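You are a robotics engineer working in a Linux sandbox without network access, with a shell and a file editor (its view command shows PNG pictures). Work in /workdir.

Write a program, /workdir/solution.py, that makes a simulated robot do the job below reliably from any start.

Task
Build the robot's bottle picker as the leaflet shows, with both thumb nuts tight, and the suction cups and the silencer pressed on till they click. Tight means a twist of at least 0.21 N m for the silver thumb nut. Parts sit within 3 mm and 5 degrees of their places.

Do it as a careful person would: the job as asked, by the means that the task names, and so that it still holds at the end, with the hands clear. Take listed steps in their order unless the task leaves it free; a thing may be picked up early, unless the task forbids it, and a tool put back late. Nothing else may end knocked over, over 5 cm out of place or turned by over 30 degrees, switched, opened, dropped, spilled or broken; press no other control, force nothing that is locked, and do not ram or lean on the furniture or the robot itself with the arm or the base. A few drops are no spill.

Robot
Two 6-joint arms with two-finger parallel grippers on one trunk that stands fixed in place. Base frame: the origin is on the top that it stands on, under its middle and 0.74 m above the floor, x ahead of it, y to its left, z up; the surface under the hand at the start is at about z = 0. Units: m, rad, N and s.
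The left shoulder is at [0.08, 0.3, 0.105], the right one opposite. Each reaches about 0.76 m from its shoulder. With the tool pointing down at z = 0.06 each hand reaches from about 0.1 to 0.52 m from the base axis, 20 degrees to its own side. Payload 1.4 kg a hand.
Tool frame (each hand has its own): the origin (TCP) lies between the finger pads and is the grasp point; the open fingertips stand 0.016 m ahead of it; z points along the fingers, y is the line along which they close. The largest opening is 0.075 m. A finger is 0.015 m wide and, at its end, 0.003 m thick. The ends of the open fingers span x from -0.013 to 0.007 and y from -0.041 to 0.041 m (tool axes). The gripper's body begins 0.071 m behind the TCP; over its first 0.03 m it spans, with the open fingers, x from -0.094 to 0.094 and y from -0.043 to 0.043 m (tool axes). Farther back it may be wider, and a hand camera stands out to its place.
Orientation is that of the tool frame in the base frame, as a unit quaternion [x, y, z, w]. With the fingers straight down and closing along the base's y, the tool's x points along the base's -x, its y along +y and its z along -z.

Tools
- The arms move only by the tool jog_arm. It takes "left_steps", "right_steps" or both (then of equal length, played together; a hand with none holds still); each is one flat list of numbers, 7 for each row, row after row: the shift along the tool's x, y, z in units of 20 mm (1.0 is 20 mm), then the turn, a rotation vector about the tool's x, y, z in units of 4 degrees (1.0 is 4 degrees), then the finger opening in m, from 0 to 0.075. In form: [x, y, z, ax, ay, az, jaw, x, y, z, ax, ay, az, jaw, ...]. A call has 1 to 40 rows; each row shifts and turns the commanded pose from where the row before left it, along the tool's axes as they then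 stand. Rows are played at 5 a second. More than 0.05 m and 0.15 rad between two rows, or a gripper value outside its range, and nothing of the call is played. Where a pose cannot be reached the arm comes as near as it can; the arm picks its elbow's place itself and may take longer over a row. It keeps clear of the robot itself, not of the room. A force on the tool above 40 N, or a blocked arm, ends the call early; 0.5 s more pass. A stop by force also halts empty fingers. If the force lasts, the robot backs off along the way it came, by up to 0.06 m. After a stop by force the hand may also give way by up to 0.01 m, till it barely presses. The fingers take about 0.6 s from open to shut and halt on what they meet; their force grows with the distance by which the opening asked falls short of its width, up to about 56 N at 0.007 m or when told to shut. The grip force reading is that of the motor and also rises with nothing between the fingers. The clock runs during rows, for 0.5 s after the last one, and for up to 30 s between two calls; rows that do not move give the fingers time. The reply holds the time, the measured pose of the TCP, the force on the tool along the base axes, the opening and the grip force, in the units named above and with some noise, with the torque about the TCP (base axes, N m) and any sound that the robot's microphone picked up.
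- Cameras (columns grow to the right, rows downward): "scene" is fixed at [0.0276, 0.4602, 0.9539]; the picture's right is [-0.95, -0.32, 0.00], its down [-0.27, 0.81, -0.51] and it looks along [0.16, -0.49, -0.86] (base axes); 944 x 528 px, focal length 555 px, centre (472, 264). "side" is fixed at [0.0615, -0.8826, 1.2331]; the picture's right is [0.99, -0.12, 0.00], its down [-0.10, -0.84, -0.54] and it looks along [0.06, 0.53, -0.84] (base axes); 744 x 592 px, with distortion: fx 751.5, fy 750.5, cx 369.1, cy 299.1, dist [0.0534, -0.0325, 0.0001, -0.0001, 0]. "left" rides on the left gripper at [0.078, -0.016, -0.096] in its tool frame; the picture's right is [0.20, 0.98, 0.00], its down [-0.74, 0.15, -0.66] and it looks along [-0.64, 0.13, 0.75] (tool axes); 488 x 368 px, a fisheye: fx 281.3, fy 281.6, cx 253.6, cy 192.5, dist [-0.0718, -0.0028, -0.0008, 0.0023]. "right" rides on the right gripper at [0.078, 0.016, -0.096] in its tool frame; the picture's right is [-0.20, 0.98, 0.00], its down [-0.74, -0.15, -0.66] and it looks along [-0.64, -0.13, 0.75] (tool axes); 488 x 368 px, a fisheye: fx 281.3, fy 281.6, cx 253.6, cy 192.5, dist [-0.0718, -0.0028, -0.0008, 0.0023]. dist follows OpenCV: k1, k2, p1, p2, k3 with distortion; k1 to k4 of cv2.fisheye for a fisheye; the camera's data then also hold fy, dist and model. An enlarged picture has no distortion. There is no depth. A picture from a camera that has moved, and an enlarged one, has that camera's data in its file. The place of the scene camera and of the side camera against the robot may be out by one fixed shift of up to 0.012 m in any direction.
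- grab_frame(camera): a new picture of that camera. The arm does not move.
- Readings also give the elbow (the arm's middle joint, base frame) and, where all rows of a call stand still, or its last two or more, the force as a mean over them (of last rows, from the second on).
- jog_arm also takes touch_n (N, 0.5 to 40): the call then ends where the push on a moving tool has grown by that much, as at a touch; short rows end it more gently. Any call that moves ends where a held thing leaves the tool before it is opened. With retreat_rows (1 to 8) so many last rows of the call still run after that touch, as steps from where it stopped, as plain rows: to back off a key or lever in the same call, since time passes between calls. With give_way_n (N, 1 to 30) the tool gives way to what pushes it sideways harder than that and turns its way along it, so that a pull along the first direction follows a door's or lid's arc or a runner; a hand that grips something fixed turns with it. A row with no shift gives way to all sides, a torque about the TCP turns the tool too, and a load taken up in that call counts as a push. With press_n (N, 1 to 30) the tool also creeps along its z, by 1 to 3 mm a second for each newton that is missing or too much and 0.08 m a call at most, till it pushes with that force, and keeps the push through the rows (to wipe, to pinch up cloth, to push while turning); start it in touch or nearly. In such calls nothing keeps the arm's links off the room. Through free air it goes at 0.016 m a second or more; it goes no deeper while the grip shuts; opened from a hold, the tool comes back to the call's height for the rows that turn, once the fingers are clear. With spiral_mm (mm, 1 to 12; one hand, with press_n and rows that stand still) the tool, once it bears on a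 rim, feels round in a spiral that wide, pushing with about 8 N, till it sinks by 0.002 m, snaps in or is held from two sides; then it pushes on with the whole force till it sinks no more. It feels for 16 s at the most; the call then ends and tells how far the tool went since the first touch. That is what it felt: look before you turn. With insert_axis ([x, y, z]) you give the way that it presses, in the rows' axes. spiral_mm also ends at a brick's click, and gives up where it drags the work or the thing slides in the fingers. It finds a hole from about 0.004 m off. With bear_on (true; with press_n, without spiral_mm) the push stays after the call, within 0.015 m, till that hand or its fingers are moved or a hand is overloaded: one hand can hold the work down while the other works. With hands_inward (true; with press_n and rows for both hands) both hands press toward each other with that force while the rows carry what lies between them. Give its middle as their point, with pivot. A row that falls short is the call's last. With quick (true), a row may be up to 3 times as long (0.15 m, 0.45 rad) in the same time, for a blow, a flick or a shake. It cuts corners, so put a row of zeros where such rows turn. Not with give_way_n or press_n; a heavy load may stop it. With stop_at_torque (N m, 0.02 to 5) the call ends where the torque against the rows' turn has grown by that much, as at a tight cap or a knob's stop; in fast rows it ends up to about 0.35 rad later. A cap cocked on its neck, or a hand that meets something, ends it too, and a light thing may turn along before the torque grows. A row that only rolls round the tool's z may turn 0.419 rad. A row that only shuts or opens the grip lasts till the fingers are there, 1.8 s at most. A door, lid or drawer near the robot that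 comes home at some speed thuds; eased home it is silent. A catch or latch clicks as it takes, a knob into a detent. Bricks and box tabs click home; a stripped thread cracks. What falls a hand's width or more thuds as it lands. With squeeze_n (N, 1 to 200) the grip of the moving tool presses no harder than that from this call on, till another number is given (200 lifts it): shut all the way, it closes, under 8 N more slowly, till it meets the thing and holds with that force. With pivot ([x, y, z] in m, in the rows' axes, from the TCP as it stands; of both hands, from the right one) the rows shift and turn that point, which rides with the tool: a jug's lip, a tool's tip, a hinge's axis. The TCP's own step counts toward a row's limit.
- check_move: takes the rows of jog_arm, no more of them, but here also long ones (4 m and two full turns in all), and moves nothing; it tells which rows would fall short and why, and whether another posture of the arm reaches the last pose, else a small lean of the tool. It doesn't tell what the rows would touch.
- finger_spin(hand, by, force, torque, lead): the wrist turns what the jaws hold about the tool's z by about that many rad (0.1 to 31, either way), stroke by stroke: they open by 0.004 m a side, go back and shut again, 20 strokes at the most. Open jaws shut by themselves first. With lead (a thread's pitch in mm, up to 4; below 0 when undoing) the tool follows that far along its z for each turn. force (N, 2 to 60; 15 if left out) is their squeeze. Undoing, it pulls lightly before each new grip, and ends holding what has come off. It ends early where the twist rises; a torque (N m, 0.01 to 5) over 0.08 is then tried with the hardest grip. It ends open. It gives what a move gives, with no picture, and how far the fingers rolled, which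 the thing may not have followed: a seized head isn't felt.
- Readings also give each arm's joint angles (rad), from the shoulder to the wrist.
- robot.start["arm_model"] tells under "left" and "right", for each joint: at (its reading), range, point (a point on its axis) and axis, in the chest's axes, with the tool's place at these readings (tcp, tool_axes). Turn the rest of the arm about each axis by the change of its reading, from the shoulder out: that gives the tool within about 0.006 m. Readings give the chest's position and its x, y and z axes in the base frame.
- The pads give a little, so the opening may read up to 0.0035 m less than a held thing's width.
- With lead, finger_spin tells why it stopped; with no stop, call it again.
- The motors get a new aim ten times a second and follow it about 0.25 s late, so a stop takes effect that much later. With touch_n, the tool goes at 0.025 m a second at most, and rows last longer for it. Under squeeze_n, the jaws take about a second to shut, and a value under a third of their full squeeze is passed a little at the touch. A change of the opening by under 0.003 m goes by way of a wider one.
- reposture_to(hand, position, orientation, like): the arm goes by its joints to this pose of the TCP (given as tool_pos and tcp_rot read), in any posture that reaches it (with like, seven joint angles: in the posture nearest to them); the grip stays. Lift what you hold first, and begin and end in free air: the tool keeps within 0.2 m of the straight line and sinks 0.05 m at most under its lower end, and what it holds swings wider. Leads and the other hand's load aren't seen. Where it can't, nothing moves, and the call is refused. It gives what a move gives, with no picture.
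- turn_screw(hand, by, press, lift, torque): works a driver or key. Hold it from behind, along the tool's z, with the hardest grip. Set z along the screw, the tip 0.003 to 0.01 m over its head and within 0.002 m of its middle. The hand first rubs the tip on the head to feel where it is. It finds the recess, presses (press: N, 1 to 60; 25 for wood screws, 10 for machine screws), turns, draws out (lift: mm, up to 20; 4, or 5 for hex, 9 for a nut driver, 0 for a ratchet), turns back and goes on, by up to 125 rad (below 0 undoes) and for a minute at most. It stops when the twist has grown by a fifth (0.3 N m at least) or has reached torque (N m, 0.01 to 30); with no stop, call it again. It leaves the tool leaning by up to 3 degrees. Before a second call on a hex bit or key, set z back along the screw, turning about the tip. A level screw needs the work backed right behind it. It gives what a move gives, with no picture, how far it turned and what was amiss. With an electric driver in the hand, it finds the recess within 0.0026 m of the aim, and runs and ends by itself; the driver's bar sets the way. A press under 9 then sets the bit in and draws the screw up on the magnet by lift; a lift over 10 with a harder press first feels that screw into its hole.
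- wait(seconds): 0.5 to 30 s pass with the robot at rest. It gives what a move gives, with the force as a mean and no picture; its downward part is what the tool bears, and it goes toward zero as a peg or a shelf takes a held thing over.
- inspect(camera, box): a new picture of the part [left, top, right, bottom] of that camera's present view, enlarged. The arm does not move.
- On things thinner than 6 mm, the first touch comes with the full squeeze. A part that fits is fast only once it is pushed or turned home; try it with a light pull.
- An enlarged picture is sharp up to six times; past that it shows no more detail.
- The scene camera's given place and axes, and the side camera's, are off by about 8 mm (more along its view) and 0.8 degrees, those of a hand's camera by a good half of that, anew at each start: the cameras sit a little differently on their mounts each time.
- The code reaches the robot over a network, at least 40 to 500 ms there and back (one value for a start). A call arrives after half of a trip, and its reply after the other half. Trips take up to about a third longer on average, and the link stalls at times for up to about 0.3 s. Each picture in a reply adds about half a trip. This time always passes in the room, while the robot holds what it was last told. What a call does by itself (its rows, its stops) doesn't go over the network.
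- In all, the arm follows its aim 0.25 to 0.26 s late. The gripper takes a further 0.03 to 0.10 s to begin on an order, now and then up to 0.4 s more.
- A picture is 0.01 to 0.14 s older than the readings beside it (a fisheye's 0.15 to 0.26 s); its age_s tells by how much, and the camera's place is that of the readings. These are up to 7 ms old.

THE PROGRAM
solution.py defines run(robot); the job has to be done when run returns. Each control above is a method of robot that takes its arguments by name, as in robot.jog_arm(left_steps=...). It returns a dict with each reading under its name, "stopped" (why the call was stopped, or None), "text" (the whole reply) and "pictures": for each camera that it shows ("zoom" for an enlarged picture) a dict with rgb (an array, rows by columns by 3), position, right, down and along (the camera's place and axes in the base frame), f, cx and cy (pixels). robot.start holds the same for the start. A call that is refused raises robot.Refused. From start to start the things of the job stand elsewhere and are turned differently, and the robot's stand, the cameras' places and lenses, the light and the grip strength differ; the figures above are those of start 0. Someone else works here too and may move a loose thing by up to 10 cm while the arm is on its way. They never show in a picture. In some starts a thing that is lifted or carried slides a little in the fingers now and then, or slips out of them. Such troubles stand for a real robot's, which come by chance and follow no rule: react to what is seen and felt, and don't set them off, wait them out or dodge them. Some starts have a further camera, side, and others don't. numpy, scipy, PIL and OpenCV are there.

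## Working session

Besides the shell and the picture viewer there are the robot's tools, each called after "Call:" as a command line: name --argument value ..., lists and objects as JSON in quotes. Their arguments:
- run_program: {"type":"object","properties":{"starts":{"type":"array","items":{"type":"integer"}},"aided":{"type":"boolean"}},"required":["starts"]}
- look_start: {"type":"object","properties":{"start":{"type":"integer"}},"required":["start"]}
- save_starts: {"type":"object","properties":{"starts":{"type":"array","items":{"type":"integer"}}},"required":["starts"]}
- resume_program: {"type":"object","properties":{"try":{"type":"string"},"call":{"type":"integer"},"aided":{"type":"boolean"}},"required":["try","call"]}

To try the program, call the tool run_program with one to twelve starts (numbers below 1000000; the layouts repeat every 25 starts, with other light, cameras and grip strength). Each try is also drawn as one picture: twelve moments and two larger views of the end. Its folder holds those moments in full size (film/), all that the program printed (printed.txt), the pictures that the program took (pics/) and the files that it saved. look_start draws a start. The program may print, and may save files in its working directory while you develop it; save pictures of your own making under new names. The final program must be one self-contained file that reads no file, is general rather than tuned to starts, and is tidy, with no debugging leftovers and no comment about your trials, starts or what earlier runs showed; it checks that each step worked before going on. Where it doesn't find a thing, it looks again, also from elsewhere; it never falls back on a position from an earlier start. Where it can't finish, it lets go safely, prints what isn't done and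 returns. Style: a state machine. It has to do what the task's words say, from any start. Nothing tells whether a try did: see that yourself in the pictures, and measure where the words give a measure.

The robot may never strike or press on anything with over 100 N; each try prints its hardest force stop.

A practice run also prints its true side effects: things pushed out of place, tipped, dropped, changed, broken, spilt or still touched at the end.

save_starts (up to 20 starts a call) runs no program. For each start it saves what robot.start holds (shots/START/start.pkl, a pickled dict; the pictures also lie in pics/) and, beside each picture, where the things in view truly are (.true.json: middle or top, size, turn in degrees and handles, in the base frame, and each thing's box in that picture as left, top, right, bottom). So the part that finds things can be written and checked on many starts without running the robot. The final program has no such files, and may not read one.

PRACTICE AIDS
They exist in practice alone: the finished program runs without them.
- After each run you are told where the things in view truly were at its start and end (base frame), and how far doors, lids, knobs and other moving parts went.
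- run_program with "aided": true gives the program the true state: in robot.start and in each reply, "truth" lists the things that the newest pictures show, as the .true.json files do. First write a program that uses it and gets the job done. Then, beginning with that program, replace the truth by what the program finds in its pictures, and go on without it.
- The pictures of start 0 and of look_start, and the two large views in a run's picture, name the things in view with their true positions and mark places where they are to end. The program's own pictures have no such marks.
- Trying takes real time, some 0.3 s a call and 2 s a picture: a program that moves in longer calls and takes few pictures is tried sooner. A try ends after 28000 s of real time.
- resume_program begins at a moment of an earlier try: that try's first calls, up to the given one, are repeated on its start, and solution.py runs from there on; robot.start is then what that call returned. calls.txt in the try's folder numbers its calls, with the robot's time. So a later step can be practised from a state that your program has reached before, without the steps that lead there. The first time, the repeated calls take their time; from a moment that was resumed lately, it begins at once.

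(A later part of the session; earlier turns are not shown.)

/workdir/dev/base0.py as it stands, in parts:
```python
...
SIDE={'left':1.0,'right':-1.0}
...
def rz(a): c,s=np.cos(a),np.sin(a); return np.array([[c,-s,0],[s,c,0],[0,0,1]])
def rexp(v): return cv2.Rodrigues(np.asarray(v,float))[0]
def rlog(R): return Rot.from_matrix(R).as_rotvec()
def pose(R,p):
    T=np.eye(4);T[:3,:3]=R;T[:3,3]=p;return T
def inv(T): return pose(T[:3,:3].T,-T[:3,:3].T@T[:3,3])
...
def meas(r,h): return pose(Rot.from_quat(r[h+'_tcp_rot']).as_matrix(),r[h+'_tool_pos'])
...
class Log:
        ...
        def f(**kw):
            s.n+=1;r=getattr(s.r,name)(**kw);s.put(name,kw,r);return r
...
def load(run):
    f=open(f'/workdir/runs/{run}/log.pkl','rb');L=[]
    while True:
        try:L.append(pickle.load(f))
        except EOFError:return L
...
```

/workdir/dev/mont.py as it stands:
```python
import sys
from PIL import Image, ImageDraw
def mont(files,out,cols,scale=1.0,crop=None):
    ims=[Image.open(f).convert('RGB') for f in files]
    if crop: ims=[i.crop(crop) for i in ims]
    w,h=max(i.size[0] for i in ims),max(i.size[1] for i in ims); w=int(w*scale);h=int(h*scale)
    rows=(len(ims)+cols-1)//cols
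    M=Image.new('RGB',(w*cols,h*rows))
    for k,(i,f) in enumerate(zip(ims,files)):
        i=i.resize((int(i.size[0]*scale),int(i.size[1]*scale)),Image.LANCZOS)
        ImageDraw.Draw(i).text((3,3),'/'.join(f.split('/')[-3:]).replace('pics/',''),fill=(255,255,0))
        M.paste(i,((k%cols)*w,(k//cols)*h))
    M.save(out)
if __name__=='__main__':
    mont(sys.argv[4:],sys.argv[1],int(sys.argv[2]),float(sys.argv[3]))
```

Call:
run_program --starts '[0,6,11]' --aided true

```text
start 0: the program ran to its end; ended at 215 s after 128 calls; force stops 0; side effects: none; picture: runs/005_start0/film.png
truly, at the start (base frame, m): cup stem middle [0.174, 0.203, 0.027], turned -23.0 degrees; cup stem middle [0.439, 0.091, 0.027], turned 93.0 degrees; cup stem middle [0.108, 0.146, 0.027], turned 88.0 degrees; cup stem middle [0.111, -0.007, 0.027], turned 45.0 degrees; cup stem middle [0.43, 0.313, 0.027], turned 26.0 degrees; cup stem middle [0.234, 0.357, 0.027], turned -108.0 degrees; keeper plate middle [0.23, -0.05, 0.016], turned -90.0 degrees; suction cup middle [0.456, -0.295, 0.014], turned -176.0 degrees; suction cup middle [0.243, -0.549, 0.014], turned 97.0 degrees; suction cup middle [0.35, -0.451, 0.014], turned -30.0 degrees; suction cup middle [0.144, -0.071, 0.014], turned 141.0 degrees; suction cup middle [0.402, -0.231, 0.014], turned -88.0 degrees; suction cup middle [0.376, -0.31, 0.014], turned 66.0 degrees; silver thumb nut middle [0.383, 0.153, 0.008], turned -97.0 degrees; silver thumb nut middle [0.29, -0.386, 0.008], turned -110.0 degrees; exhaust silencer middle [0.416, 0.051, 0.026], turned 44.0 degrees
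truly, at the end (base frame, m): cup stem middle [0.174, 0.203, 0.027], turned -23.0 degrees; cup stem middle [0.439, 0.091, 0.027], turned 93.0 degrees; cup stem middle [0.108, 0.146, 0.027], turned 88.0 degrees; cup stem middle [0.111, -0.007, 0.027], turned 45.0 degrees; cup stem middle [0.43, 0.313, 0.027], turned 26.0 degrees; cup stem middle [0.234, 0.357, 0.027], turned -108.0 degrees; keeper plate middle [0.23, -0.05, 0.016], turned -90.0 degrees; suction cup middle [0.456, -0.295, 0.014], turned -176.0 degrees; suction cup middle [0.243, -0.549, 0.014], turned 97.0 degrees; suction cup middle [0.35, -0.451, 0.014], turned -30.0 degrees; suction cup middle [0.144, -0.071, 0.014], turned 141.0 degrees; suction cup middle [0.402, -0.231, 0.014], turned -88.0 degrees; suction cup middle [0.376, -0.31, 0.014], turned 66.0 degrees; silver thumb nut middle [0.383, 0.153, 0.008], turned -97.0 degrees; silver thumb nut middle [0.29, -0.386, 0.008], turned -110.0 degrees; exhaust silencer middle [0.416, 0.051, 0.026], turned 44.0 degrees

start 6: the program ran to its end; ended at 209 s after 128 calls; force stops 0; side effects: none; picture: runs/005_start6/film.png
truly, at the start (base frame, m): cup stem middle [0.089, 0.448, 0.027], turned 8.0 degrees; cup stem middle [0.4, 0.455, 0.027], turned -169.0 degrees; cup stem middle [0.452, -0.01, 0.027], turned -76.0 degrees; cup stem middle [0.294, 0.223, 0.027], turned 53.0 degrees; cup stem middle [0.394, 0.151, 0.027], turned 112.0 degrees; cup stem middle [0.425, 0.367, 0.027], turned 33.0 degrees; keeper plate middle [0.23, 0.05, 0.016], turned -90.0 degrees; suction cup middle [0.385, -0.122, 0.014], turned -55.0 degrees; suction cup middle [0.368, -0.459, 0.014], turned -6.0 degrees; suction cup middle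 [0.104, -0.139, 0.014], turned 21.0 degrees; suction cup middle [0.388, -0.317, 0.014], turned -126.0 degrees; suction cup middle [0.249, -0.299, 0.014], turned 43.0 degrees; suction cup middle [0.293, -0.23, 0.014], turned -5.0 degrees; silver thumb nut middle [0.169, 0.252, 0.008], turned -132.0 degrees; silver thumb nut middle [0.46, -0.4, 0.008], turned -58.0 degrees; exhaust silencer middle [0.168, 0.075, 0.026], turned 135.0 degrees
truly, at the end (base frame, m): cup stem middle [0.089, 0.448, 0.027], turned 8.0 degrees; cup stem middle [0.4, 0.455, 0.027], turned -169.0 degrees; cup stem middle [0.452, -0.01, 0.027], turned -76.0 degrees; cup stem middle [0.294, 0.223, 0.027], turned 53.0 degrees; cup stem middle [0.394, 0.151, 0.027], turned 112.0 degrees; cup stem middle [0.425, 0.367, 0.027], turned 33.0 degrees; keeper plate middle [0.23, 0.05, 0.016], turned -90.0 degrees; suction cup middle [0.385, -0.122, 0.014], turned -55.0 degrees; suction cup middle [0.368, -0.459, 0.014], turned -6.0 degrees; suction cup middle [0.104, -0.139, 0.014], turned 21.0 degrees; suction cup middle [0.388, -0.317, 0.014], turned -126.0 degrees; suction cup middle [0.249, -0.299, 0.014], turned 43.0 degrees; suction cup middle [0.293, -0.23, 0.014], turned -5.0 degrees; silver thumb nut middle [0.169, 0.252, 0.008], turned -132.0 degrees; silver thumb nut middle [0.46, -0.4, 0.008], turned -58.0 degrees; exhaust silencer middle [0.168, 0.075, 0.026], turned 135.0 degrees

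start 11: the program ran to its end; ended at 207 s after 128 calls; force stops 0; side effects: none; picture: runs/005_start11/film.png
truly, at the start (base frame, m): cup stem middle [0.489, 0.387, 0.027], turned 129.0 degrees; cup stem middle [0.315, 0.357, 0.03], turned -131.0 degrees; cup stem middle [0.236, 0.198, 0.027], turned 138.0 degrees; cup stem middle [0.397, 0.092, 0.027], turned 15.0 degrees; cup stem middle [0.187, 0.204, 0.027], turned 173.0 degrees; cup stem middle [0.428, -0.096, 0.027], turned -24.0 degrees; keeper plate middle [0.23, -0.05, 0.016], turned -90.0 degrees; suction cup middle [0.275, -0.443, 0.014], turned 12.0 degrees; suction cup middle [0.466, -0.277, 0.014], turned -20.0 degrees; suction cup middle [0.367, -0.272, 0.014], turned -38.0 degrees; suction cup middle [0.415, -0.349, 0.014], turned 97.0 degrees; suction cup middle [0.129, -0.397, 0.014], turned 132.0 degrees; suction cup middle [0.29, -0.514, 0.014], turned 5.0 degrees; silver thumb nut middle [0.414, 0.249, 0.008], turned 114.0 degrees; silver thumb nut middle [0.278, -0.381, 0.008], turned 174.0 degrees; exhaust silencer middle [0.414, 0.401, 0.026], turned 57.0 degrees
truly, at the end (base frame, m): cup stem middle [0.489, 0.387, 0.027], turned 129.0 degrees; cup stem middle [0.315, 0.357, 0.03], turned -131.0 degrees; cup stem middle [0.236, 0.198, 0.027], turned 138.0 degrees; cup stem middle [0.397, 0.092, 0.027], turned 15.0 degrees; cup stem middle [0.187, 0.204, 0.027], turned 173.0 degrees; cup stem middle [0.428, -0.096, 0.027], turned -24.0 degrees; keeper plate middle [0.23, -0.05, 0.016], turned -90.0 degrees; suction cup middle [0.275, -0.443, 0.014], turned 12.0 degrees; suction cup middle [0.466, -0.277, 0.014], turned -20.0 degrees; suction cup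 middle [0.367, -0.272, 0.014], turned -38.0 degrees; suction cup middle [0.415, -0.349, 0.014], turned 97.0 degrees; suction cup middle [0.129, -0.397, 0.014], turned 132.0 degrees; suction cup middle [0.29, -0.514, 0.014], turned 5.0 degrees; silver thumb nut middle [0.414, 0.249, 0.008], turned 114.0 degrees; silver thumb nut middle [0.278, -0.381, 0.008], turned 174.0 degrees; exhaust silencer middle [0.414, 0.401, 0.026], turned 57.0 degrees
```

```bash
cd /workdir; ls runs/005_start0/pics | grep png | tr '\n' ' '; python3 dev/mont.py pics/m1.png 4 1.0 $(ls runs/005_start0/pics/*.png | sed -n 9,20p)
```

```text
000_left.png 000_right.png 000_scene.png 000_side.png 006_scene.png 007_zoom.png 008_side.png 009_zoom.png 013_left.png 014_zoom.png 016_left.png 017_zoom.png 020_left.png 021_zoom.png 023_left.png 026_left.png 029_left.png 031_left.png 034_left.png 036_left.png 039_left.png 041_left.png 043_left.png 046_left.png 049_left.png 051_left.png 054_left.png 056_left.png 059_left.png 061_left.png 064_left.png 066_left.png 069_left.png 071_left.png 074_left.png 076_left.png 079_left.png 081_left.png 088_right.png 089_zoom.png 091_right.png 092_zoom.png 095_right.png 096_zoom.png 098_right.png 101_right.png 103_right.png 106_right.png 108_right.png 110_right.png 113_right.png 115_right.png 117_right.png 120_right.png 122_right.png 124_right.png 127_right.png 129_right.png 131_right.png 134_right.png 136_right.png 138_right.png 141_right.png 143_right.png 145_right.png 148_right.png 150_right.png 152_right.png 
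```

View /workdir/pics/m1.png

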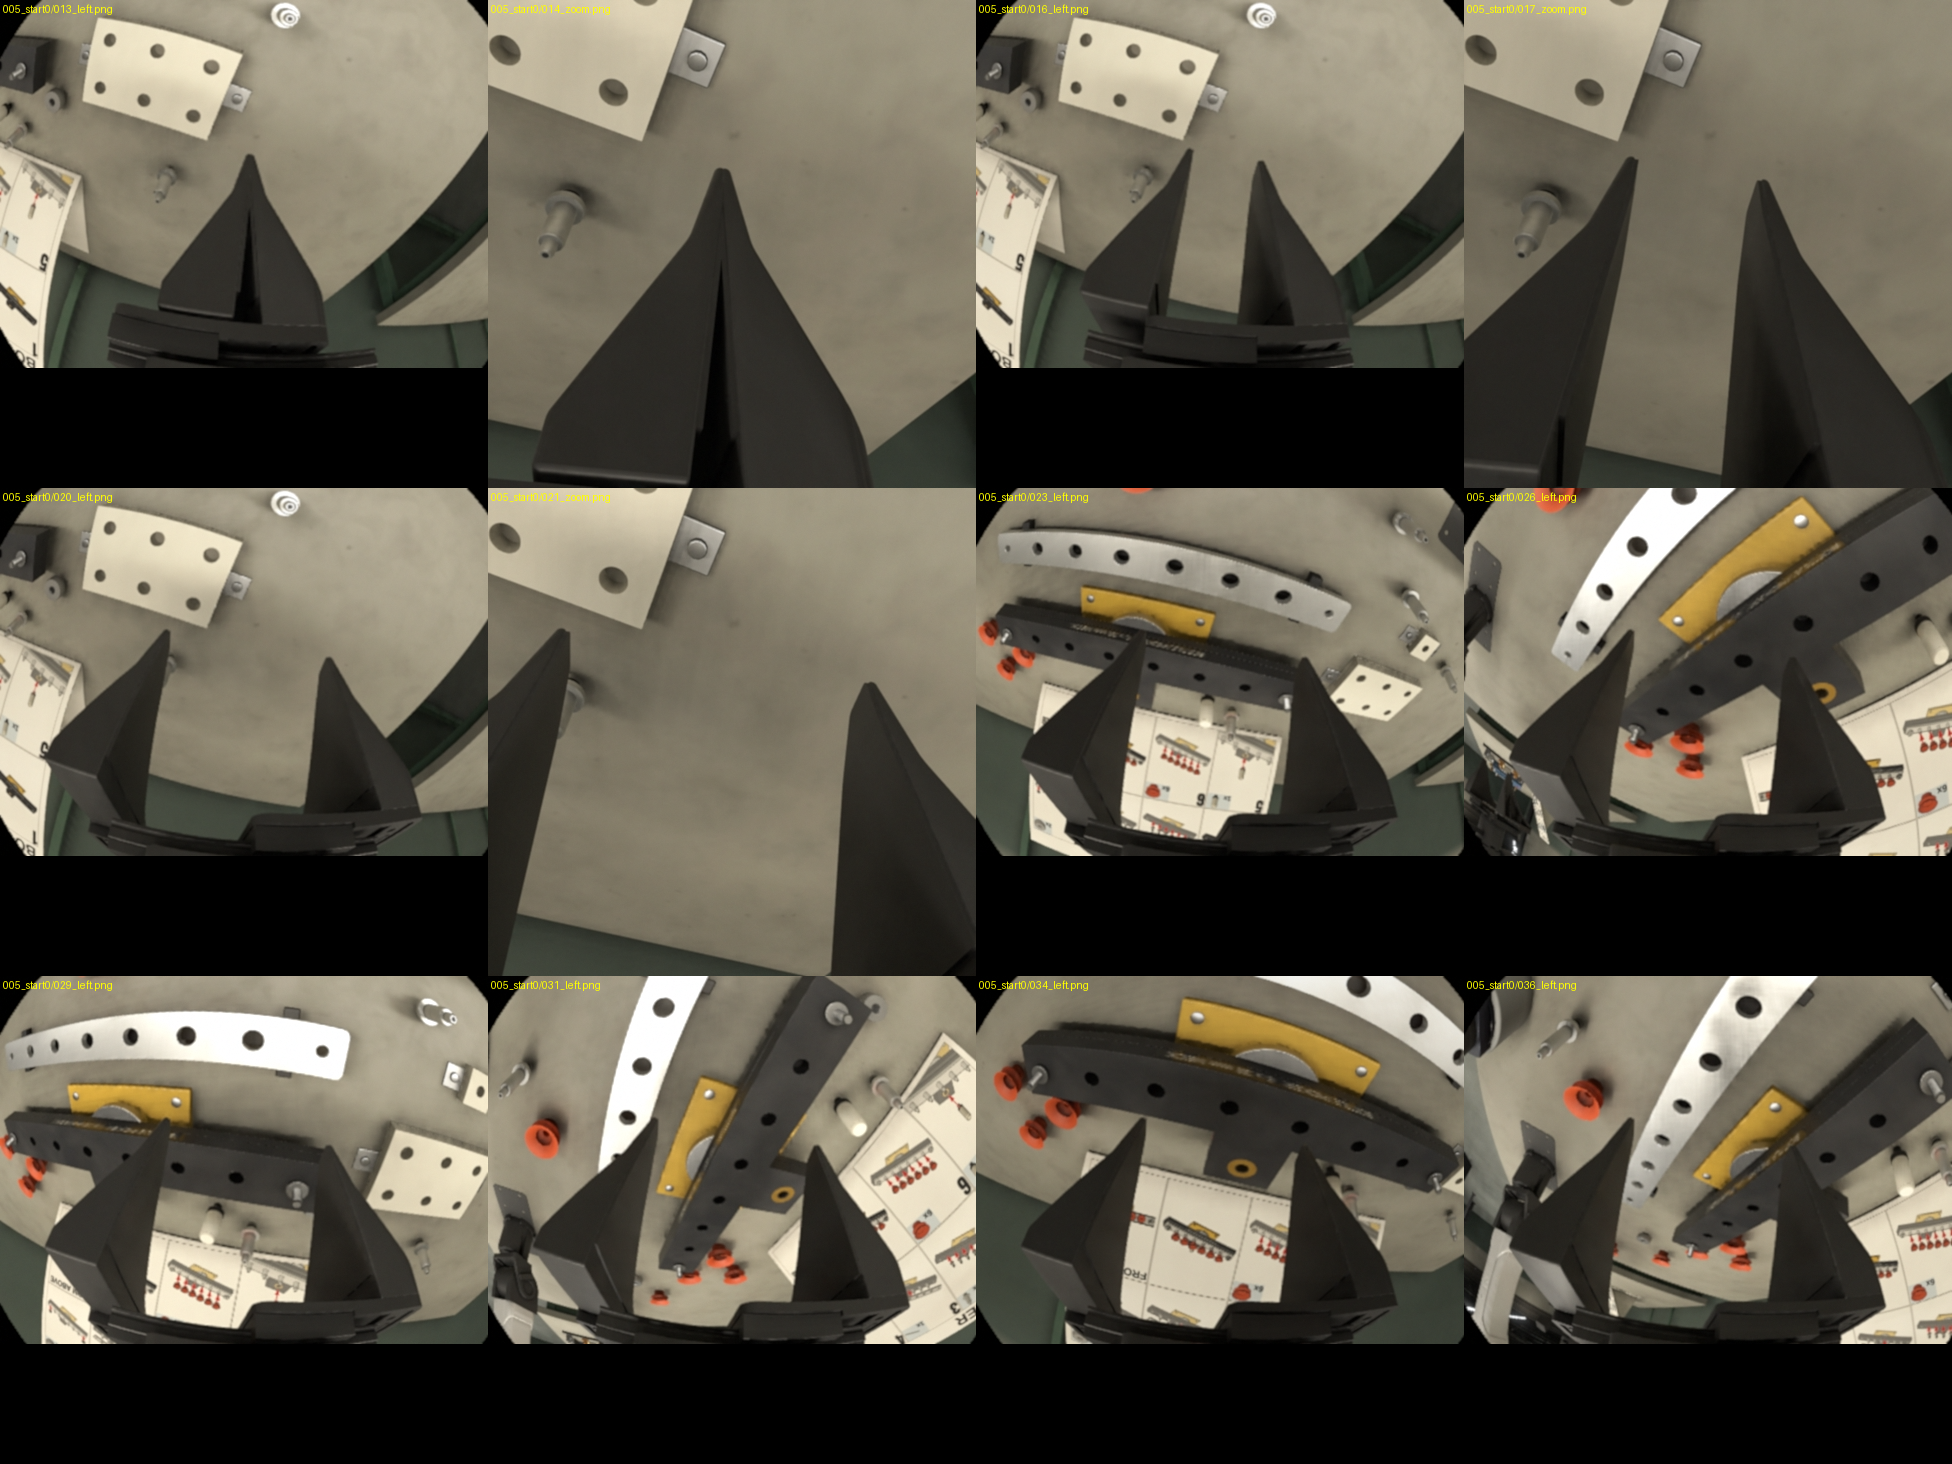

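```bash
cd /workdir/dev; python3 - <<'EOF'
from base0 import *
for r in ('005_start0','005_start6','005_start11'):
    L=load(r);print(r,L[0][5]%10000,L[-1][5]%10000)
    d={}
    for a,b in zip(L,L[1:]): d.setdefault(b[1],[]).append(b[5]-a[5])
    print({k:round(np.mean(v),2) for k,v in d.items()})
EOF
cd ..; python3 dev/mont.py pics/m1.png 2 1.0 runs/005_start0/pics/007_zoom.png runs/005_start0/pics/009_zoom.png
```

```text
005_start0 6476.3093111515045 6766.582355737686
{'jog_arm': np.float64(2.47), 'grab_frame': np.float64(2.1), 'inspect': np.float64(1.78)}
005_start6 6477.7115070819855 6763.190623760223
{'jog_arm': np.float64(2.38), 'grab_frame': np.float64(2.12), 'inspect': np.float64(1.83)}
005_start11 6479.605108261108 6760.740175962448
{'jog_arm': np.float64(2.37), 'grab_frame': np.float64(2.06), 'inspect': np.float64(1.74)}
```

View /workdir/pics/m1.png

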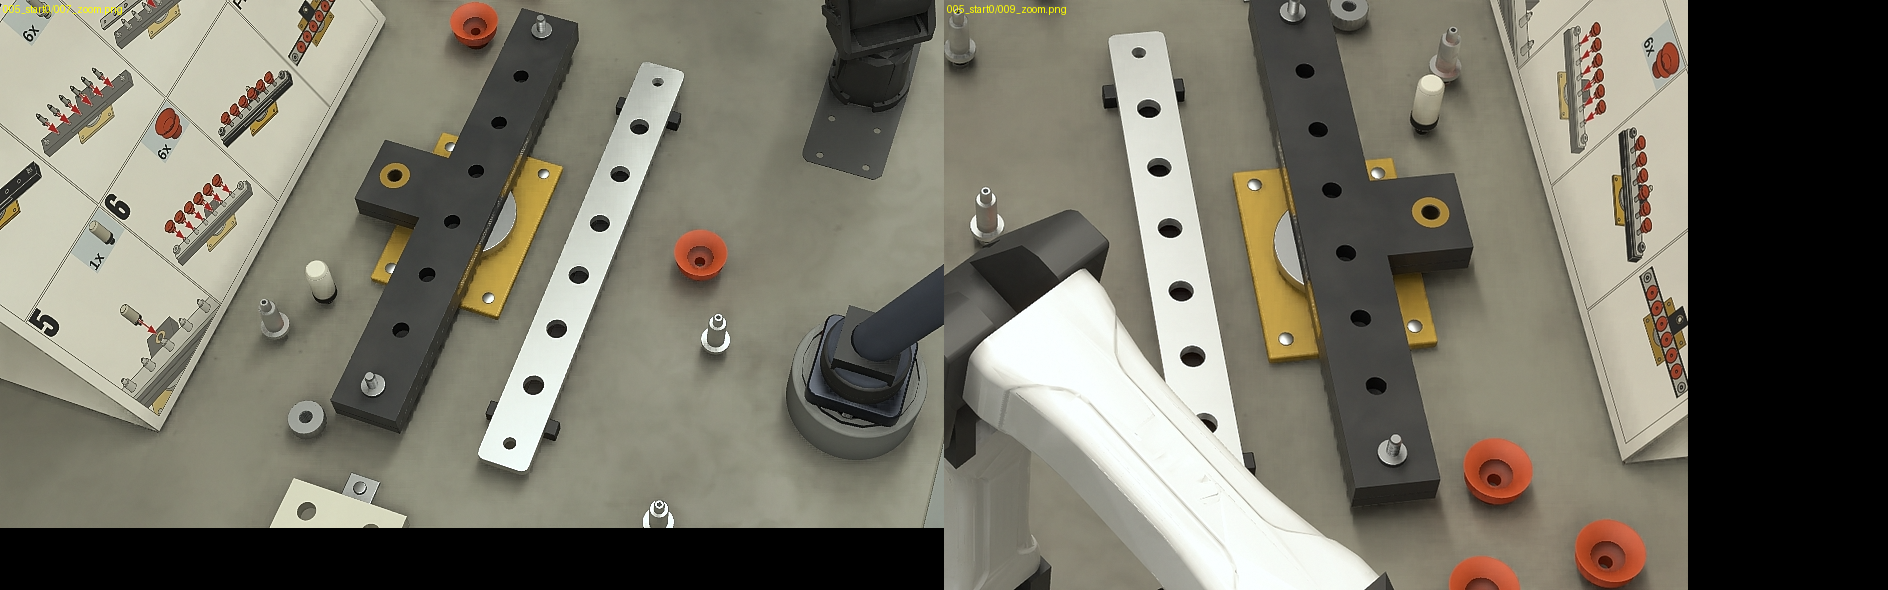

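```bash
cd /workdir/dev; cat > cam0.py <<'EOF'
from base0 import *
import json,glob,os
from PIL import Image
class View:
    def __init__(s,d,rgb=None):
        s.d=d;s.rgb=d.get('rgb') if rgb is None else rgb
        U,_,Vt=np.linalg.svd(np.array([d['right'],d['down'],d['along']],float).T)
        s.T=pose(U@Vt,d['position']);s.T0=s.T.copy()
        s.f=np.array([d['f'],d.get('fy',d['f'])]);s.c=np.array([d['cx'],d['cy']])-0.5;s.model=d.get('model');s.k=d.get('dist')
    def px(s,P,T=None):
        T=s.T if T is None else T
        Q=(np.asarray(P,float)-T[:3,3])@T[:3,:3]
        if s.model=='fisheye':
            r=np.hypot(Q[...,0],Q[...,1])+1e-12;t=np.arctan2(r,Q[...,2]);t2=t*t;k=s.k
            m=Q[...,:2]*(t*(1+t2*(k[0]+t2*(k[1]+t2*(k[2]+t2*k[3]))))/r)[...,None]
        else:
            m=Q[...,:2]/np.maximum(Q[...,2:],1e-3)
            if s.model=='radial':
                k=s.k;r2=np.minimum((m*m).sum(-1,keepdims=True),1);m=m*(1+r2*(k[0]+r2*(k[1]+r2*k[4])))
        return m*s.f+s.c
    def ray(s,u):
        m=(np.asarray(u,float)-s.c)/s.f;r=np.linalg.norm(m,axis=-1,keepdims=True)+1e-12
        if s.model=='fisheye':
            t=r;k=s.k
            for _ in range(8): t2=t*t;t=r/(1+t2*(k[0]+t2*(k[1]+t2*(k[2]+t2*k[3]))))
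        else: t=np.arctan(r)
        return np.concatenate([m/r*np.sin(t),np.cos(t)],-1)@s.T[:3,:3].T
    def on(s,u,z):
        d=s.ray(u);return s.T[:3,3]+d*((z-s.T[2,3])/d[...,2:])
def view(f):
    return View(json.load(open(f[:-4]+'.json')),np.array(Image.open(f).convert('RGB')))
def views(run):
    """(call no, camera, kind, view, last readings)"""
    L=load(run);fs=sorted([f for f in glob.glob(f'/workdir/runs/{run}/pics/*.png') if not os.path.basename(f).startswith('000')],key=lambda f:int(os.path.basename(f).split('_')[0]));out=[];k=0
    for n,name,kw,d,tag,t in L:
        if 'left_tool_pos' in d: last=d
        if name in('grab_frame','inspect'):
            v=view(fs[k]);v.file=fs[k];k+=1;v.n=n;v.cam=kw['camera'];v.zoom=name=='inspect';v.read=last;v.tag=tag;v.truth=d.get('truth');out.append(v)
    return out
EOF
python3 - <<'EOF'
from cam0 import *
from scipy.optimize import least_squares
A=view('../runs/005_start0/pics/007_zoom.png');B=view('../runs/005_start0/pics/009_zoom.png')
known=[([.144,-.071,.027],(701,253),None),([.402,-.231,.027],(473,21),(1498,467)),([.376,-.31,.027],None,(1610,550)),([.383,.153,.016],(305,416),(1350,6)),([.439,.091,.055],(264,301),(1453,30)),([.111,-.007,.055],(718,318),(985,191)),([.108,.146,.055],(659,505),None),([.416,.051,.051],(318,271),(1431,84))]
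pairs={'h0':((521,76),(1376,385)),'h1':((499,122),(1361,317)),'h2':((476,171),(1346,253)),'h3':((452,221),(1332,190)),'h4':((427,274),(1318,129)),'h5':((401,330),(1305,70)),'port':((395,175),(1430,212)),
'k1':((620,174),(1192,356)),'k2':((600,223),(1181,290)),'k3':((579,274),(1170,227)),'k4':((557,328),(1159,166)),'k5':((534,384),(1149,108)),'ks':((510,443),(1139,52)),
'stud-':((541,19),(1395,439)),'barc1':((579,21),(1353,488)),'barc2':((527,9),(1440,479)),'lug1':((384,140),(1473,246)),'lug2':((355,200),(1455,173)),'y1':((562,167),(1269,359)),'y2':((499,317),(1233,172)),'y3':((444,133),(1437,343)),'y4':((372,277),(1392,158)),'keepc':((479,457),(1163,31))}
N=list(pairs)
def res(x):
    Ta=pose(rexp(x[:3])@A.T0[:3,:3],A.T0[:3,3]+x[3:6]);Tb=pose(rexp(x[6:9])@B.T0[:3,:3],B.T0[:3,3]+x[9:12]);P=x[12:].reshape(-1,3)
    r=[x[:12]/.01*.5]
    for p,a,b in known+[(P[i],*pairs[n]) for i,n in enumerate(N)]:
        if a:r.append(A.px(p,Ta)-a)
        if b:r.append(B.px(p,Tb)-b+[944,0])
    for i,n in enumerate(N):
        if n[0]=='k' and n!='keepc':r.append([(P[i,0]-.23)*3e3,(P[i,2]-.02)*3e3])
    A.T=Ta;B.T=Tb
    return np.concatenate(r)
o=least_squares(res,np.r_[np.zeros(12),np.tile([.3,0,0],len(N))]);print(o.x[:12],np.abs(o.fun).max())
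for n,p in zip(N,o.x[12:].reshape(-1,3)):print(n,p-[0,-.05,0])
print('leaflet',A.on([(160,430),(385,10)],0)+[0,.05,0],B.on([(1622-944,460)],0)+[0,.05,0])
print('rests',A.on([(676,115),(621,102),(553,425),(492,407)],0.012)+[0,.05,0])
S=view('../runs/002_start0/pics/008_zoom.png');S.T=B.T
print('rack',S.on([(254,112),(409,99),(452,279),(289,293),(293,133),(380,126),(306,198),(394,190),(320,264),(410,256),(127,179),(190,175),(199,220),(135,225),(162,201)],0.02)+[0,.05,0])
print('rack foot',S.on([(289,313),(451,299),(136,243),(199,238),(373,320),(169,252),(155,173),(150,270),(191,267),(354,337),(395,332)],0.0)+[0,.05,0])
S=view('../runs/002_start0/pics/001_zoom.png');S.T=A.T;Q=view('../runs/005_start0/pics/008_side.png');Q.T=B.T
for a,b in (((238,375),(603,61)),((509,19),(677,238))):
    print(least_squares(lambda p:np.r_[S.px(p)-a,Q.px(p)-b],[.5,0,.2]).x+[0,.05,0])
EOF
```

```text
[ 0.0521  0.0604 -0.0305  0.0683 -0.0314  0.0374  0.0885 -0.0479 -0.0617 -0.1029 -0.0554 -0.1473] 69.9103050322301
h0 [ 0.3197 -0.1248  0.036 ]
h1 [ 0.3231 -0.0753  0.0381]
h2 [ 0.3264 -0.0255  0.0388]
h3 [0.3296 0.0242 0.0412]
h4 [0.3326 0.0744 0.0435]
h5 [0.3355 0.1249 0.0458]
port [ 0.3865 -0.0015  0.0396]
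k1 [ 0.2268 -0.0723  0.0191]
k2 [ 0.2279 -0.0223  0.0195]
k3 [0.229  0.0276 0.0199]
k4 [0.2299 0.078  0.0202]
k5 [0.2308 0.128  0.0205]
ks [0.2317 0.1782 0.0208]
stud- [ 0.316  -0.1747  0.0509]
barc1 [ 0.2883 -0.1938  0.0357]
barc2 [ 0.3384 -0.1941  0.0332]
lug1 [ 0.4065 -0.0304  0.0371]
lug2 [0.4105 0.0287 0.0386]
y1 [ 0.2699 -0.0712  0.0025]
y2 [0.2783 0.0769 0.009 ]
y3 [ 0.3758 -0.0732 -0.0001]
y4 [0.3848 0.0744 0.0078]
keepc [0.2541 0.1944 0.0255]
leaflet [[ 0.4895  0.2397  0.    ]
 [ 0.4712 -0.1776  0.    ]] [[ 0.459  -0.1764  0.    ]]
rests [[ 0.1934 -0.1451  0.012 ]
 [ 0.2417 -0.143   0.012 ]
 [ 0.2071  0.1506  0.012 ]
 [ 0.2556  0.1509  0.012 ]]
rack [[0.3061 0.4093 0.02  ]
 [0.3956 0.4081 0.02  ]
 [0.3824 0.2579 0.02  ]
 [0.2935 0.2599 0.02  ]
 [0.324  0.3883 0.02  ]
 [0.3738 0.3873 0.02  ]
 [0.3191 0.3334 0.02  ]
 [0.3687 0.333  0.02  ]
 [0.3149 0.2798 0.02  ]
 [0.3644 0.2791 0.02  ]
 [0.225  0.363  0.02  ]
 [0.2599 0.3613 0.02  ]
 [0.2575 0.324  0.02  ]
 [0.2224 0.325  0.02  ]
 [0.2406 0.3423 0.02  ]]
rack foot [[0.2963 0.2659 0.    ]
 [0.3858 0.2639 0.    ]
 [0.2251 0.3331 0.    ]
 [0.2602 0.3322 0.    ]
 [0.34   0.2539 0.    ]
 [0.2417 0.3233 0.    ]
 [0.2464 0.3893 0.    ]
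 [0.2286 0.3104 0.    ]
 [0.2512 0.3096 0.    ]
 [0.3268 0.2425 0.    ]
 [0.3495 0.243  0.    ]]
[0.6467 0.2288 0.2597]
[ 0.627  -0.1892  0.2366]
```

```bash
cd /workdir/dev; python3 - <<'EOF'
from cam0 import *
from scipy.optimize import least_squares
A=view('../runs/005_start0/pics/007_zoom.png');B=view('../runs/005_start0/pics/009_zoom.png')
known=[([.144,-.071,.027],(701,253),None),([.402,-.231,.027],(473,21),(1498,467)),([.456,-.295,.027],None,(1610,550)),([.383,.153,.016],(305,416),(1350,6)),([.439,.091,.055],(264,301),(1453,30)),([.111,-.007,.055],(718,318),(985,191)),([.108,.146,.055],(659,505),None),([.416,.051,.051],(318,271),(1431,84))]
pairs={'h0':((521,76),(1376,385)),'h1':((499,122),(1361,317)),'h2':((476,171),(1346,253)),'h3':((452,221),(1332,190)),'h4':((427,274),(1318,129)),'h5':((401,330),(1305,70)),'port':((395,175),(1430,212)),
'k1':((620,174),(1192,356)),'k2':((600,223),(1181,290)),'k3':((579,274),(1170,227)),'k4':((557,328),(1159,166)),'k5':((534,384),(1149,108)),'ks':((510,443),(1139,52)),
'stud-':((541,19),(1395,439)),'barc1':((579,21),(1353,488)),'barc2':((527,9),(1440,479)),'lug1':((384,140),(1473,246)),'lug2':((355,200),(1455,173)),'y1':((562,167),(1269,359)),'y2':((499,317),(1233,172)),'y3':((444,133),(1437,343)),'y4':((372,277),(1392,158)),'keepc':((479,457),(1163,31))}
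N=list(pairs)
def res(x):
    Ta=pose(rexp(x[:3])@A.T0[:3,:3],A.T0[:3,3]+x[3:6]);Tb=pose(rexp(x[6:9])@B.T0[:3,:3],B.T0[:3,3]+x[9:12]);P=x[12:].reshape(-1,3)
    r=[x[:12]/.01*.5]
    for p,a,b in known+[(P[i],*pairs[n]) for i,n in enumerate(N)]:
        if a:r.append(A.px(p,Ta)-a)
        if b:r.append(B.px(p,Tb)-b+[944,0])
    for i,n in enumerate(N):
        if n[0]=='k' and n!='keepc':r.append([(P[i,0]-.23)*3e3,(P[i,2]-.02)*3e3])
    A.T=Ta;B.T=Tb
    return np.concatenate(r)
o=least_squares(res,np.r_[np.zeros(12),np.tile([.3,0,0],len(N))]);print(o.x[:12],np.abs(o.fun).max())
O=np.array([.33,-.05,0])
print({n:((p-O)*1e3).round(1).tolist() for n,p in zip(N,o.x[12:].reshape(-1,3))})
def pr(n,P):print(n,((P-O)*1e3).round(0).astype(int).tolist())
pr('leaflet',A.on([(160,430),(385,10)],0));pr('',B.on([(1622-944,460)],0))
pr('rests',A.on([(676,115),(621,102),(553,425),(492,407)],0.012))
S=view('../runs/002_start0/pics/008_zoom.png');S.T=B.T
pr('rack',S.on([(254,112),(409,99),(452,279),(289,293),(293,133),(380,126),(306,198),(394,190),(320,264),(410,256),(127,179),(190,175),(199,220),(135,225),(162,201)],0.02))
pr('rack foot',S.on([(289,313),(451,299),(136,243),(199,238),(373,320),(169,252),(155,173),(150,270),(191,267),(354,337),(395,332)],0.0))
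S=view('../runs/002_start0/pics/001_zoom.png');S.T=A.T;Q=view('../runs/005_start0/pics/008_side.png');Q.T=B.T
for a,b in (((238,375),(603,61)),((509,19),(677,238))):
    pr('top',least_squares(lambda p:np.r_[S.px(p)-a,Q.px(p)-b],[.5,0,.2]).x)
pr('table',Q.on([(239,44),(556,21),(262,590),(743,490)],0))
S=view('../runs/005_start0/pics/006_scene.png');S.T=A.T
pr('table',S.on([(666,73),(552,527),(345,50)],0))
pr('mast base',A.on([(857,380),(787,380),(927,385)],0.03)+O)
pr('arm plate',A.on([(803,162),(878,180)],0.003)+O)
for a,b in (((578,312),(283,240)),((803,150),(128,37))):
    pr('mast',least_squares(lambda p:np.r_[S.px(p)-a,Q.px(p)-b],[.5,0,.2]).x+O)
EOF
```

```text
[ 0.015   0.0027  0.0089 -0.0007 -0.0064  0.0093 -0.0056 -0.007  -0.0002 -0.0097 -0.0069  0.0011] 2.9355489818186697
{'h0': [5.0, -125.6, 45.5], 'h1': [5.1, -75.5, 46.0], 'h2': [5.2, -25.4, 44.9], 'h3': [5.2, 24.6, 45.4], 'h4': [5.1, 75.1, 45.6], 'h5': [5.1, 125.7, 45.4], 'port': [64.9, -0.3, 45.8], 'k1': [-100.1, -75.5, 20.0], 'k2': [-100.0, -25.1, 20.1], 'k3': [-100.0, 24.9, 20.1], 'k4': [-100.0, 75.3, 20.1], 'k5': [-100.0, 125.0, 20.1], 'ks': [-100.0, 175.0, 20.0], 'stud-': [4.8, -174.9, 63.3], 'barc1': [-22.3, -195.9, 46.6], 'barc2': [29.2, -195.4, 45.1], 'lug1': [87.2, -29.2, 44.9], 'lug2': [87.6, 30.4, 43.4], 'y1': [-49.4, -74.7, 6.2], 'y2': [-49.9, 74.6, 7.4], 'y3': [59.3, -75.1, 5.9], 'y4': [59.1, 74.0, 7.5], 'keepc': [-81.4, 192.3, 19.5]}
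leaflet [[160, 244, 0], [164, -187, 0]]
 [[158, -170, 0]]
rests [[-124, -153, 12], [-75, -150, 12], [-124, 148, 12], [-75, 149, 12]]
rack [[-50, 387, 20], [39, 387, 20], [40, 249, 20], [-51, 249, 20], [-31, 368, 20], [19, 368, 20], [-31, 318, 20], [19, 318, 20], [-31, 268, 20], [19, 268, 20], [-129, 343, 20], [-93, 342, 20], [-92, 308, 20], [-128, 308, 20], [-111, 324, 20]]
rack foot [[-49, 252, 0], [42, 252, 0], [-127, 313, 0], [-91, 313, 0], [-4, 242, 0], [-109, 305, 0], [-110, 366, 0], [-122, 292, 0], [-99, 292, 0], [-16, 231, 0], [7, 232, 0]]
top [309, 246, 264]
top [308, -175, 264]
table [[-404, 706, 0], [398, 706, 0], [-405, -582, 0], [403, -518, 0]]
table [[-402, -698, 0], [-396, 390, 0], [394, -518, 0]]
mast base [[0, -3, 30], [50, 14, 30], [-50, -16, 30]]
arm plate [[91, -197, 3], [27, -200, 3]]
mast [-8, -4, 62]
mast [-163, -2, 545]
```

```bash
cd /workdir/dev; cat > fit0.py <<'EOF'
from cam0 import *
from scipy.optimize import least_squares
G0=dict(bz=.045,bw=.026,bl=.195,hr=.0063,port=.06,pr=.012,pi=.0058,lugx=.083,lugw=.03,yx=.055,yy=.075,yz=.007,kx=-.105,kr=.0085,ksr=.005,rx=-.01,ry=.318,rz=.018,rw=.045,rl=.069,rr=.007,sx=-.115,sy=.325,sz=.018,sw=.018,kw=.02,kl=.193,rp=.05)
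LUM=np.array([1,1,1])/3.;YEL=np.array([.6,.4,-1.])
def circle(c,r,n,w):
    a=np.arange(n)*2*np.pi/n;N=np.c_[np.cos(a),np.sin(a),0*a]
    return np.c_[c+r*N,N,np.tile(w,(n,1))]
def line(a,b,nrm,n,w):
    t=(np.arange(n)+.5)[:,None]/n
    return np.c_[np.array(a)*(1-t)+np.array(b)*t,np.tile(nrm,(n,1)),np.tile(w,(n,1))]
def rect(c,hx,hy,nx,ny,w,cut=0.004):
    x,y,z=c;o=[]
    for s in(-1,1):
        o.append(line([x+s*hx,y-hy+cut,z],[x+s*hx,y+hy-cut,z],[s,0,0],ny,w));o.append(line([x-hx+cut,y+s*hy,z],[x+hx-cut,y+s*hy,z],[0,s,0],nx,w))
    return np.vstack(o)
def model(g):
    """rows: point, outward normal, colour weight of (inside - outside), far-only flag"""
    o=[];f=[]
    for y in np.arange(-.125,.13,.05):
        o+=[circle([0,y,g['bz']],g['hr'],12,-LUM),circle([g['kx'],y,.02],g['kr'],12,-LUM)]
    o+=[circle([g['kx'],y,.02],g['ksr'],8,-LUM) for y in(-.175,.175)]
    o+=[circle([g['port'],0,g['bz']],g['pr'],16,LUM),circle([g['port'],0,g['bz']],g['pi'],10,-LUM)]
    o+=[circle([g['rx']+x*g['rp'],g['ry']+y*g['rp'],g['rz']],g['rr'],10,-LUM) for x in(-.5,.5) for y in(-1,0,1)]
    f+=[rect([0,0,g['bz']],g['bw'],g['bl'],4,24,-LUM),rect([0,0,g['yz']],g['yx'],g['yy'],10,12,YEL),rect([g['rx'],g['ry'],g['rz']],g['rw'],g['rl'],8,12,LUM),rect([g['sx'],g['sy'],g['sz']],g['sw'],g['sw'],4,4,LUM),rect([g['kx'],0,.02],g['kw'],g['kl'],4,24,LUM)]
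    f+=[line([g['lugx'],-.025,g['bz']],[g['lugx'],.025,g['bz']],[1,0,0],5,-LUM)]+[line([.035,s*g['lugw'],g['bz']],[.078,s*g['lugw'],g['bz']],[0,s,0],5,-LUM) for s in(-1,1)]
    o=np.vstack(o);f=np.vstack(f)
    return np.c_[np.vstack([o,f]),np.r_[np.zeros(len(o)),np.ones(len(f))]]
BOX=np.array([[[-.027,-.196,.02],[.027,.196,.0445]],[[0,-.031,.02],[.084,.031,.0445]],[[-.126,-.194,.01],[-.084,.194,.0195]],[[.02,-.031,.03],[.03,.031,.048]]])
def hidden(P,c,boxes):
    d=(c-P)[:,None]+1e-12;t0=(boxes[:,0]-P[:,None])/d;t1=(boxes[:,1]-P[:,None])/d
    a=np.minimum(t0,t1).max(-1);b=np.maximum(t0,t1).min(-1)
    return ((b>a)&(b>0)&(a<1)).any(1)
def logim(rgb): return np.log(rgb.astype(np.float32)+25)
def samp(im,U):
    U=np.asarray(U,np.float32);s=U.shape[:-1];U=U.reshape(s[0],-1,2)
    return cv2.remap(im,U,None,cv2.INTER_LINEAR,borderMode=cv2.BORDER_REPLICATE).reshape(*s,*im.shape[2:])
def geo(v,M,O,T=None):
    P=M[:,:3]+O;u=v.px(P,T);t=v.px(P+1e-4*np.cross([0,0,1],M[:,3:6]),T)-u;n=np.c_[t[:,1],-t[:,0]];n/=np.linalg.norm(n,axis=1,keepdims=True)+1e-12
    n*=np.sign(((v.px(P+1e-4*M[:,3:6],T)-u)*n).sum(1))[:,None]
    return u,n
def vis(v,M,O):
    u,n=geo(v,M,O);H,W=v.rgb.shape[:2];c=v.T[:3,3]-O;d=c-M[:,:3];d/=np.linalg.norm(d,axis=1,keepdims=True)
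    ok=(u>4).all(1)&(u<[W-5,H-5]).all(1)&~hidden(M[:,:3],c,BOX)&((M[:,9]==0)|((d*M[:,3:6]).sum(1)<-.03))&(d[:,2]>.4)
    return ok&(samp(v.free,u)>.99)
def edges(v,M,O,R):
    ok=np.flatnonzero(vis(v,M,O));u,n=geo(v,M[ok],O);s=np.arange(-R-1,R+1.01,.5)
    U=u[:,None]+s[None,:,None]*n[:,None];t=n[:,None,::-1]*[1,-1]
    I=(samp(v.im,U)+samp(v.im,U+t*.7)+samp(v.im,U-t*.7))/3
    I=(I*M[ok,None,6:9]).sum(-1);D=I[:,:-4]-I[:,4:];s=s[2:-2]
    k=np.argmax(D*np.exp(-.5*(s/R)**2),1).clip(1,len(s)-2);i=np.arange(len(k));a,b,c=D[i,k-1],D[i,k],D[i,k+1]
    off=s[k]+.25*(a-c)/np.minimum(a-2*b+c,-1e-6);good=(b>5)&(b>=a)&(b>=c)
    return ok[good],(u+off[:,None]*n)[good],n[good]
def upd(T,x): return pose(rexp(x[:3])@T[:3,:3],T[:3,3]+x[3:6])
def coarse(v,M,O,R=36):
    L=cv2.GaussianBlur(logim(v.rgb),(0,0),2.5);gx=cv2.Sobel(L,-1,1,0)/8;gy=cv2.Sobel(L,-1,0,1)/8
    best=(-1e9,)
    ok=vis(v,M,O);Mo=M[ok];sh=np.stack(np.meshgrid(np.arange(-R,R+1,2),np.arange(-R,R+1,2)),-1).reshape(-1,2)
    for roll in np.radians([-4,-2,0,2,4]):
      for dz in(-.012,0,.012):
        T=v.T@pose(rz(roll),[0,0,dz]);u,n=geo(v,Mo,O,T);U=u[:,None]+sh
        g=-((samp(gx,U)*n[:,None,:1]+samp(gy,U)*n[:,None,1:])*Mo[:,None,6:9]).sum(-1)
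        sc=(np.tanh(g/.04)*samp(v.free,U)).mean(0);k=sc.argmax()
        if sc[k]>best[0]:best=(sc[k],T@pose(rexp([sh[k,1]/v.f[0],-sh[k,0]/v.f[0],0]),[0,0,0]))
    v.T=best[1];return best[0]
def refine(v,M,O,Rs=(8,6,4,3,2,2)):
    for R in Rs:
        i,u,n=edges(v,M,O,R);P=M[i,:3]+O
        o=least_squares(lambda x:np.r_[((v.px(P,upd(v.T,x))-u)*n).sum(1),x*[10,10,10,50,50,50]],np.zeros(6),loss='cauchy',f_scale=R/6)
        v.T=upd(v.T,o.x)
    v.obs=(i,u,n);return len(i),np.median(abs(o.fun))
def draw(v,M,O,k=2):
    im=cv2.resize(v.rgb,None,fx=k,fy=k,interpolation=cv2.INTER_CUBIC);u,n=geo(v,M[vis(v,M,O)],O)
    for p in u:cv2.circle(im,tuple((((p+.5)*k-.5)*16).astype(int)),16,(0,255,0),-1,cv2.LINE_AA,4)
    return im
def grid(ims,cols,out='/workdir/pics/m1.png'):
    h=max(i.shape[0] for i in ims);w=max(i.shape[1] for i in ims);M=np.zeros((h*((len(ims)-1)//cols+1),w*cols,3),np.uint8)
    for k,i in enumerate(ims):M[k//cols*h:k//cols*h+i.shape[0],k%cols*w:k%cols*w+i.shape[1]]=i
    Image.fromarray(M).save(out)
EOF
cat > a1.py <<'EOF'
from fit0 import *
M=model(G0);ALL=[]
for run in('005_start0','005_start6','005_start11'):
    V=views(run);O=np.array([t for t in V[0].truth if 'keeper' in t['name']][0]['centre'])*[1,1,0]+[.105,0,0]
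    for h in SIDE:
        W=[v for v in V if v.cam==h and not v.zoom][3:]
        m=np.percentile([v.rgb.mean(-1) for v in W],85,axis=0)>85
        free=cv2.erode(cv2.morphologyEx(m.astype(np.uint8),cv2.MORPH_OPEN,np.ones((15,15))),np.ones((9,9))).astype(np.float32)
        E=[]
        for v in W:
            v.free=free;v.im=v.rgb.astype(np.float32);v.O=O;v.run=run;c=coarse(v,M,O);v.q=refine(v,M,O)
            Tm=meas(v.read,h);Tt=v.T@inv(v.T0)@Tm;e=np.r_[(Tt[:3,3]-Tm[:3,3])*1e3,np.degrees(rlog(Tm[:3,:3].T@Tt[:3,:3])),c,v.q];E.append(e);ALL.append(v)
        E=np.array(E);print(run,h,'med',np.median(E,0).round(2),'std',E.std(0).round(2))
    for v in V[:4]:
        if v.zoom: v.free=np.ones(v.rgb.shape[:2],np.float32);v.im=v.rgb.astype(np.float32);v.O=O;v.run=run;coarse(v,M,O,60);v.q=refine(v,M,O);print(v.cam,v.q);ALL.append(v)
for v in ALL:del v.im
pickle.dump(ALL,open('all.pkl','wb'))
grid([draw(v,M,v.O) for v in ALL[2:120:30]],2)
EOF
time python3 a1.py
```

```text
005_start0 left med [  2.51  -4.05  -5.13   0.62   0.3    0.22   0.81 131.5    0.23] std [ 1.32  3.99  1.24  0.34  0.28  0.19  0.05 29.85  0.06]
005_start0 right med [ -2.95   3.32   5.65   1.98  -1.17  -2.75   0.79 174.     0.2 ] std [ 2.17  2.48  1.64  0.5   1.29  0.16  0.05 43.97  0.04]
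scene (237, np.float64(0.15557803687886415))
side (200, np.float64(0.080660013739198))
005_start6 left med [ 10.76  19.83  -1.76   3.64   6.89  -1.55   0.51 132.5    0.2 ] std [ 6.08 18.87  4.17  4.84  1.57  1.33  0.11 35.86  0.07]
005_start6 right med [ -2.18   1.16  -0.97  -0.25   0.13   2.87   0.84 126.     0.21] std [ 1.48  0.76  1.19  0.28  0.24  0.16  0.06 36.43  0.06]
scene (206, np.float64(0.27110818311355145))
side (219, np.float64(0.1321525370013178))
005_start11 left med [ -2.72   8.57   0.13   1.39   0.65  -0.74   0.77 115.5    0.19] std [ 2.04  1.73  1.34  1.2   0.89  0.3   0.06 25.85  0.06]
005_start11 right med [  9.17  -1.31  -8.87   1.18   0.9   -3.73   0.81 161.     0.24] std [ 2.55  4.63  1.28  0.81  0.47  0.2   0.05 41.51  0.05]
scene (212, np.float64(0.1911079769853981))
side (158, np.float64(0.16409218095085776))
real	0m38.675s
user	0m42.171s
sys	0m2.872s
```

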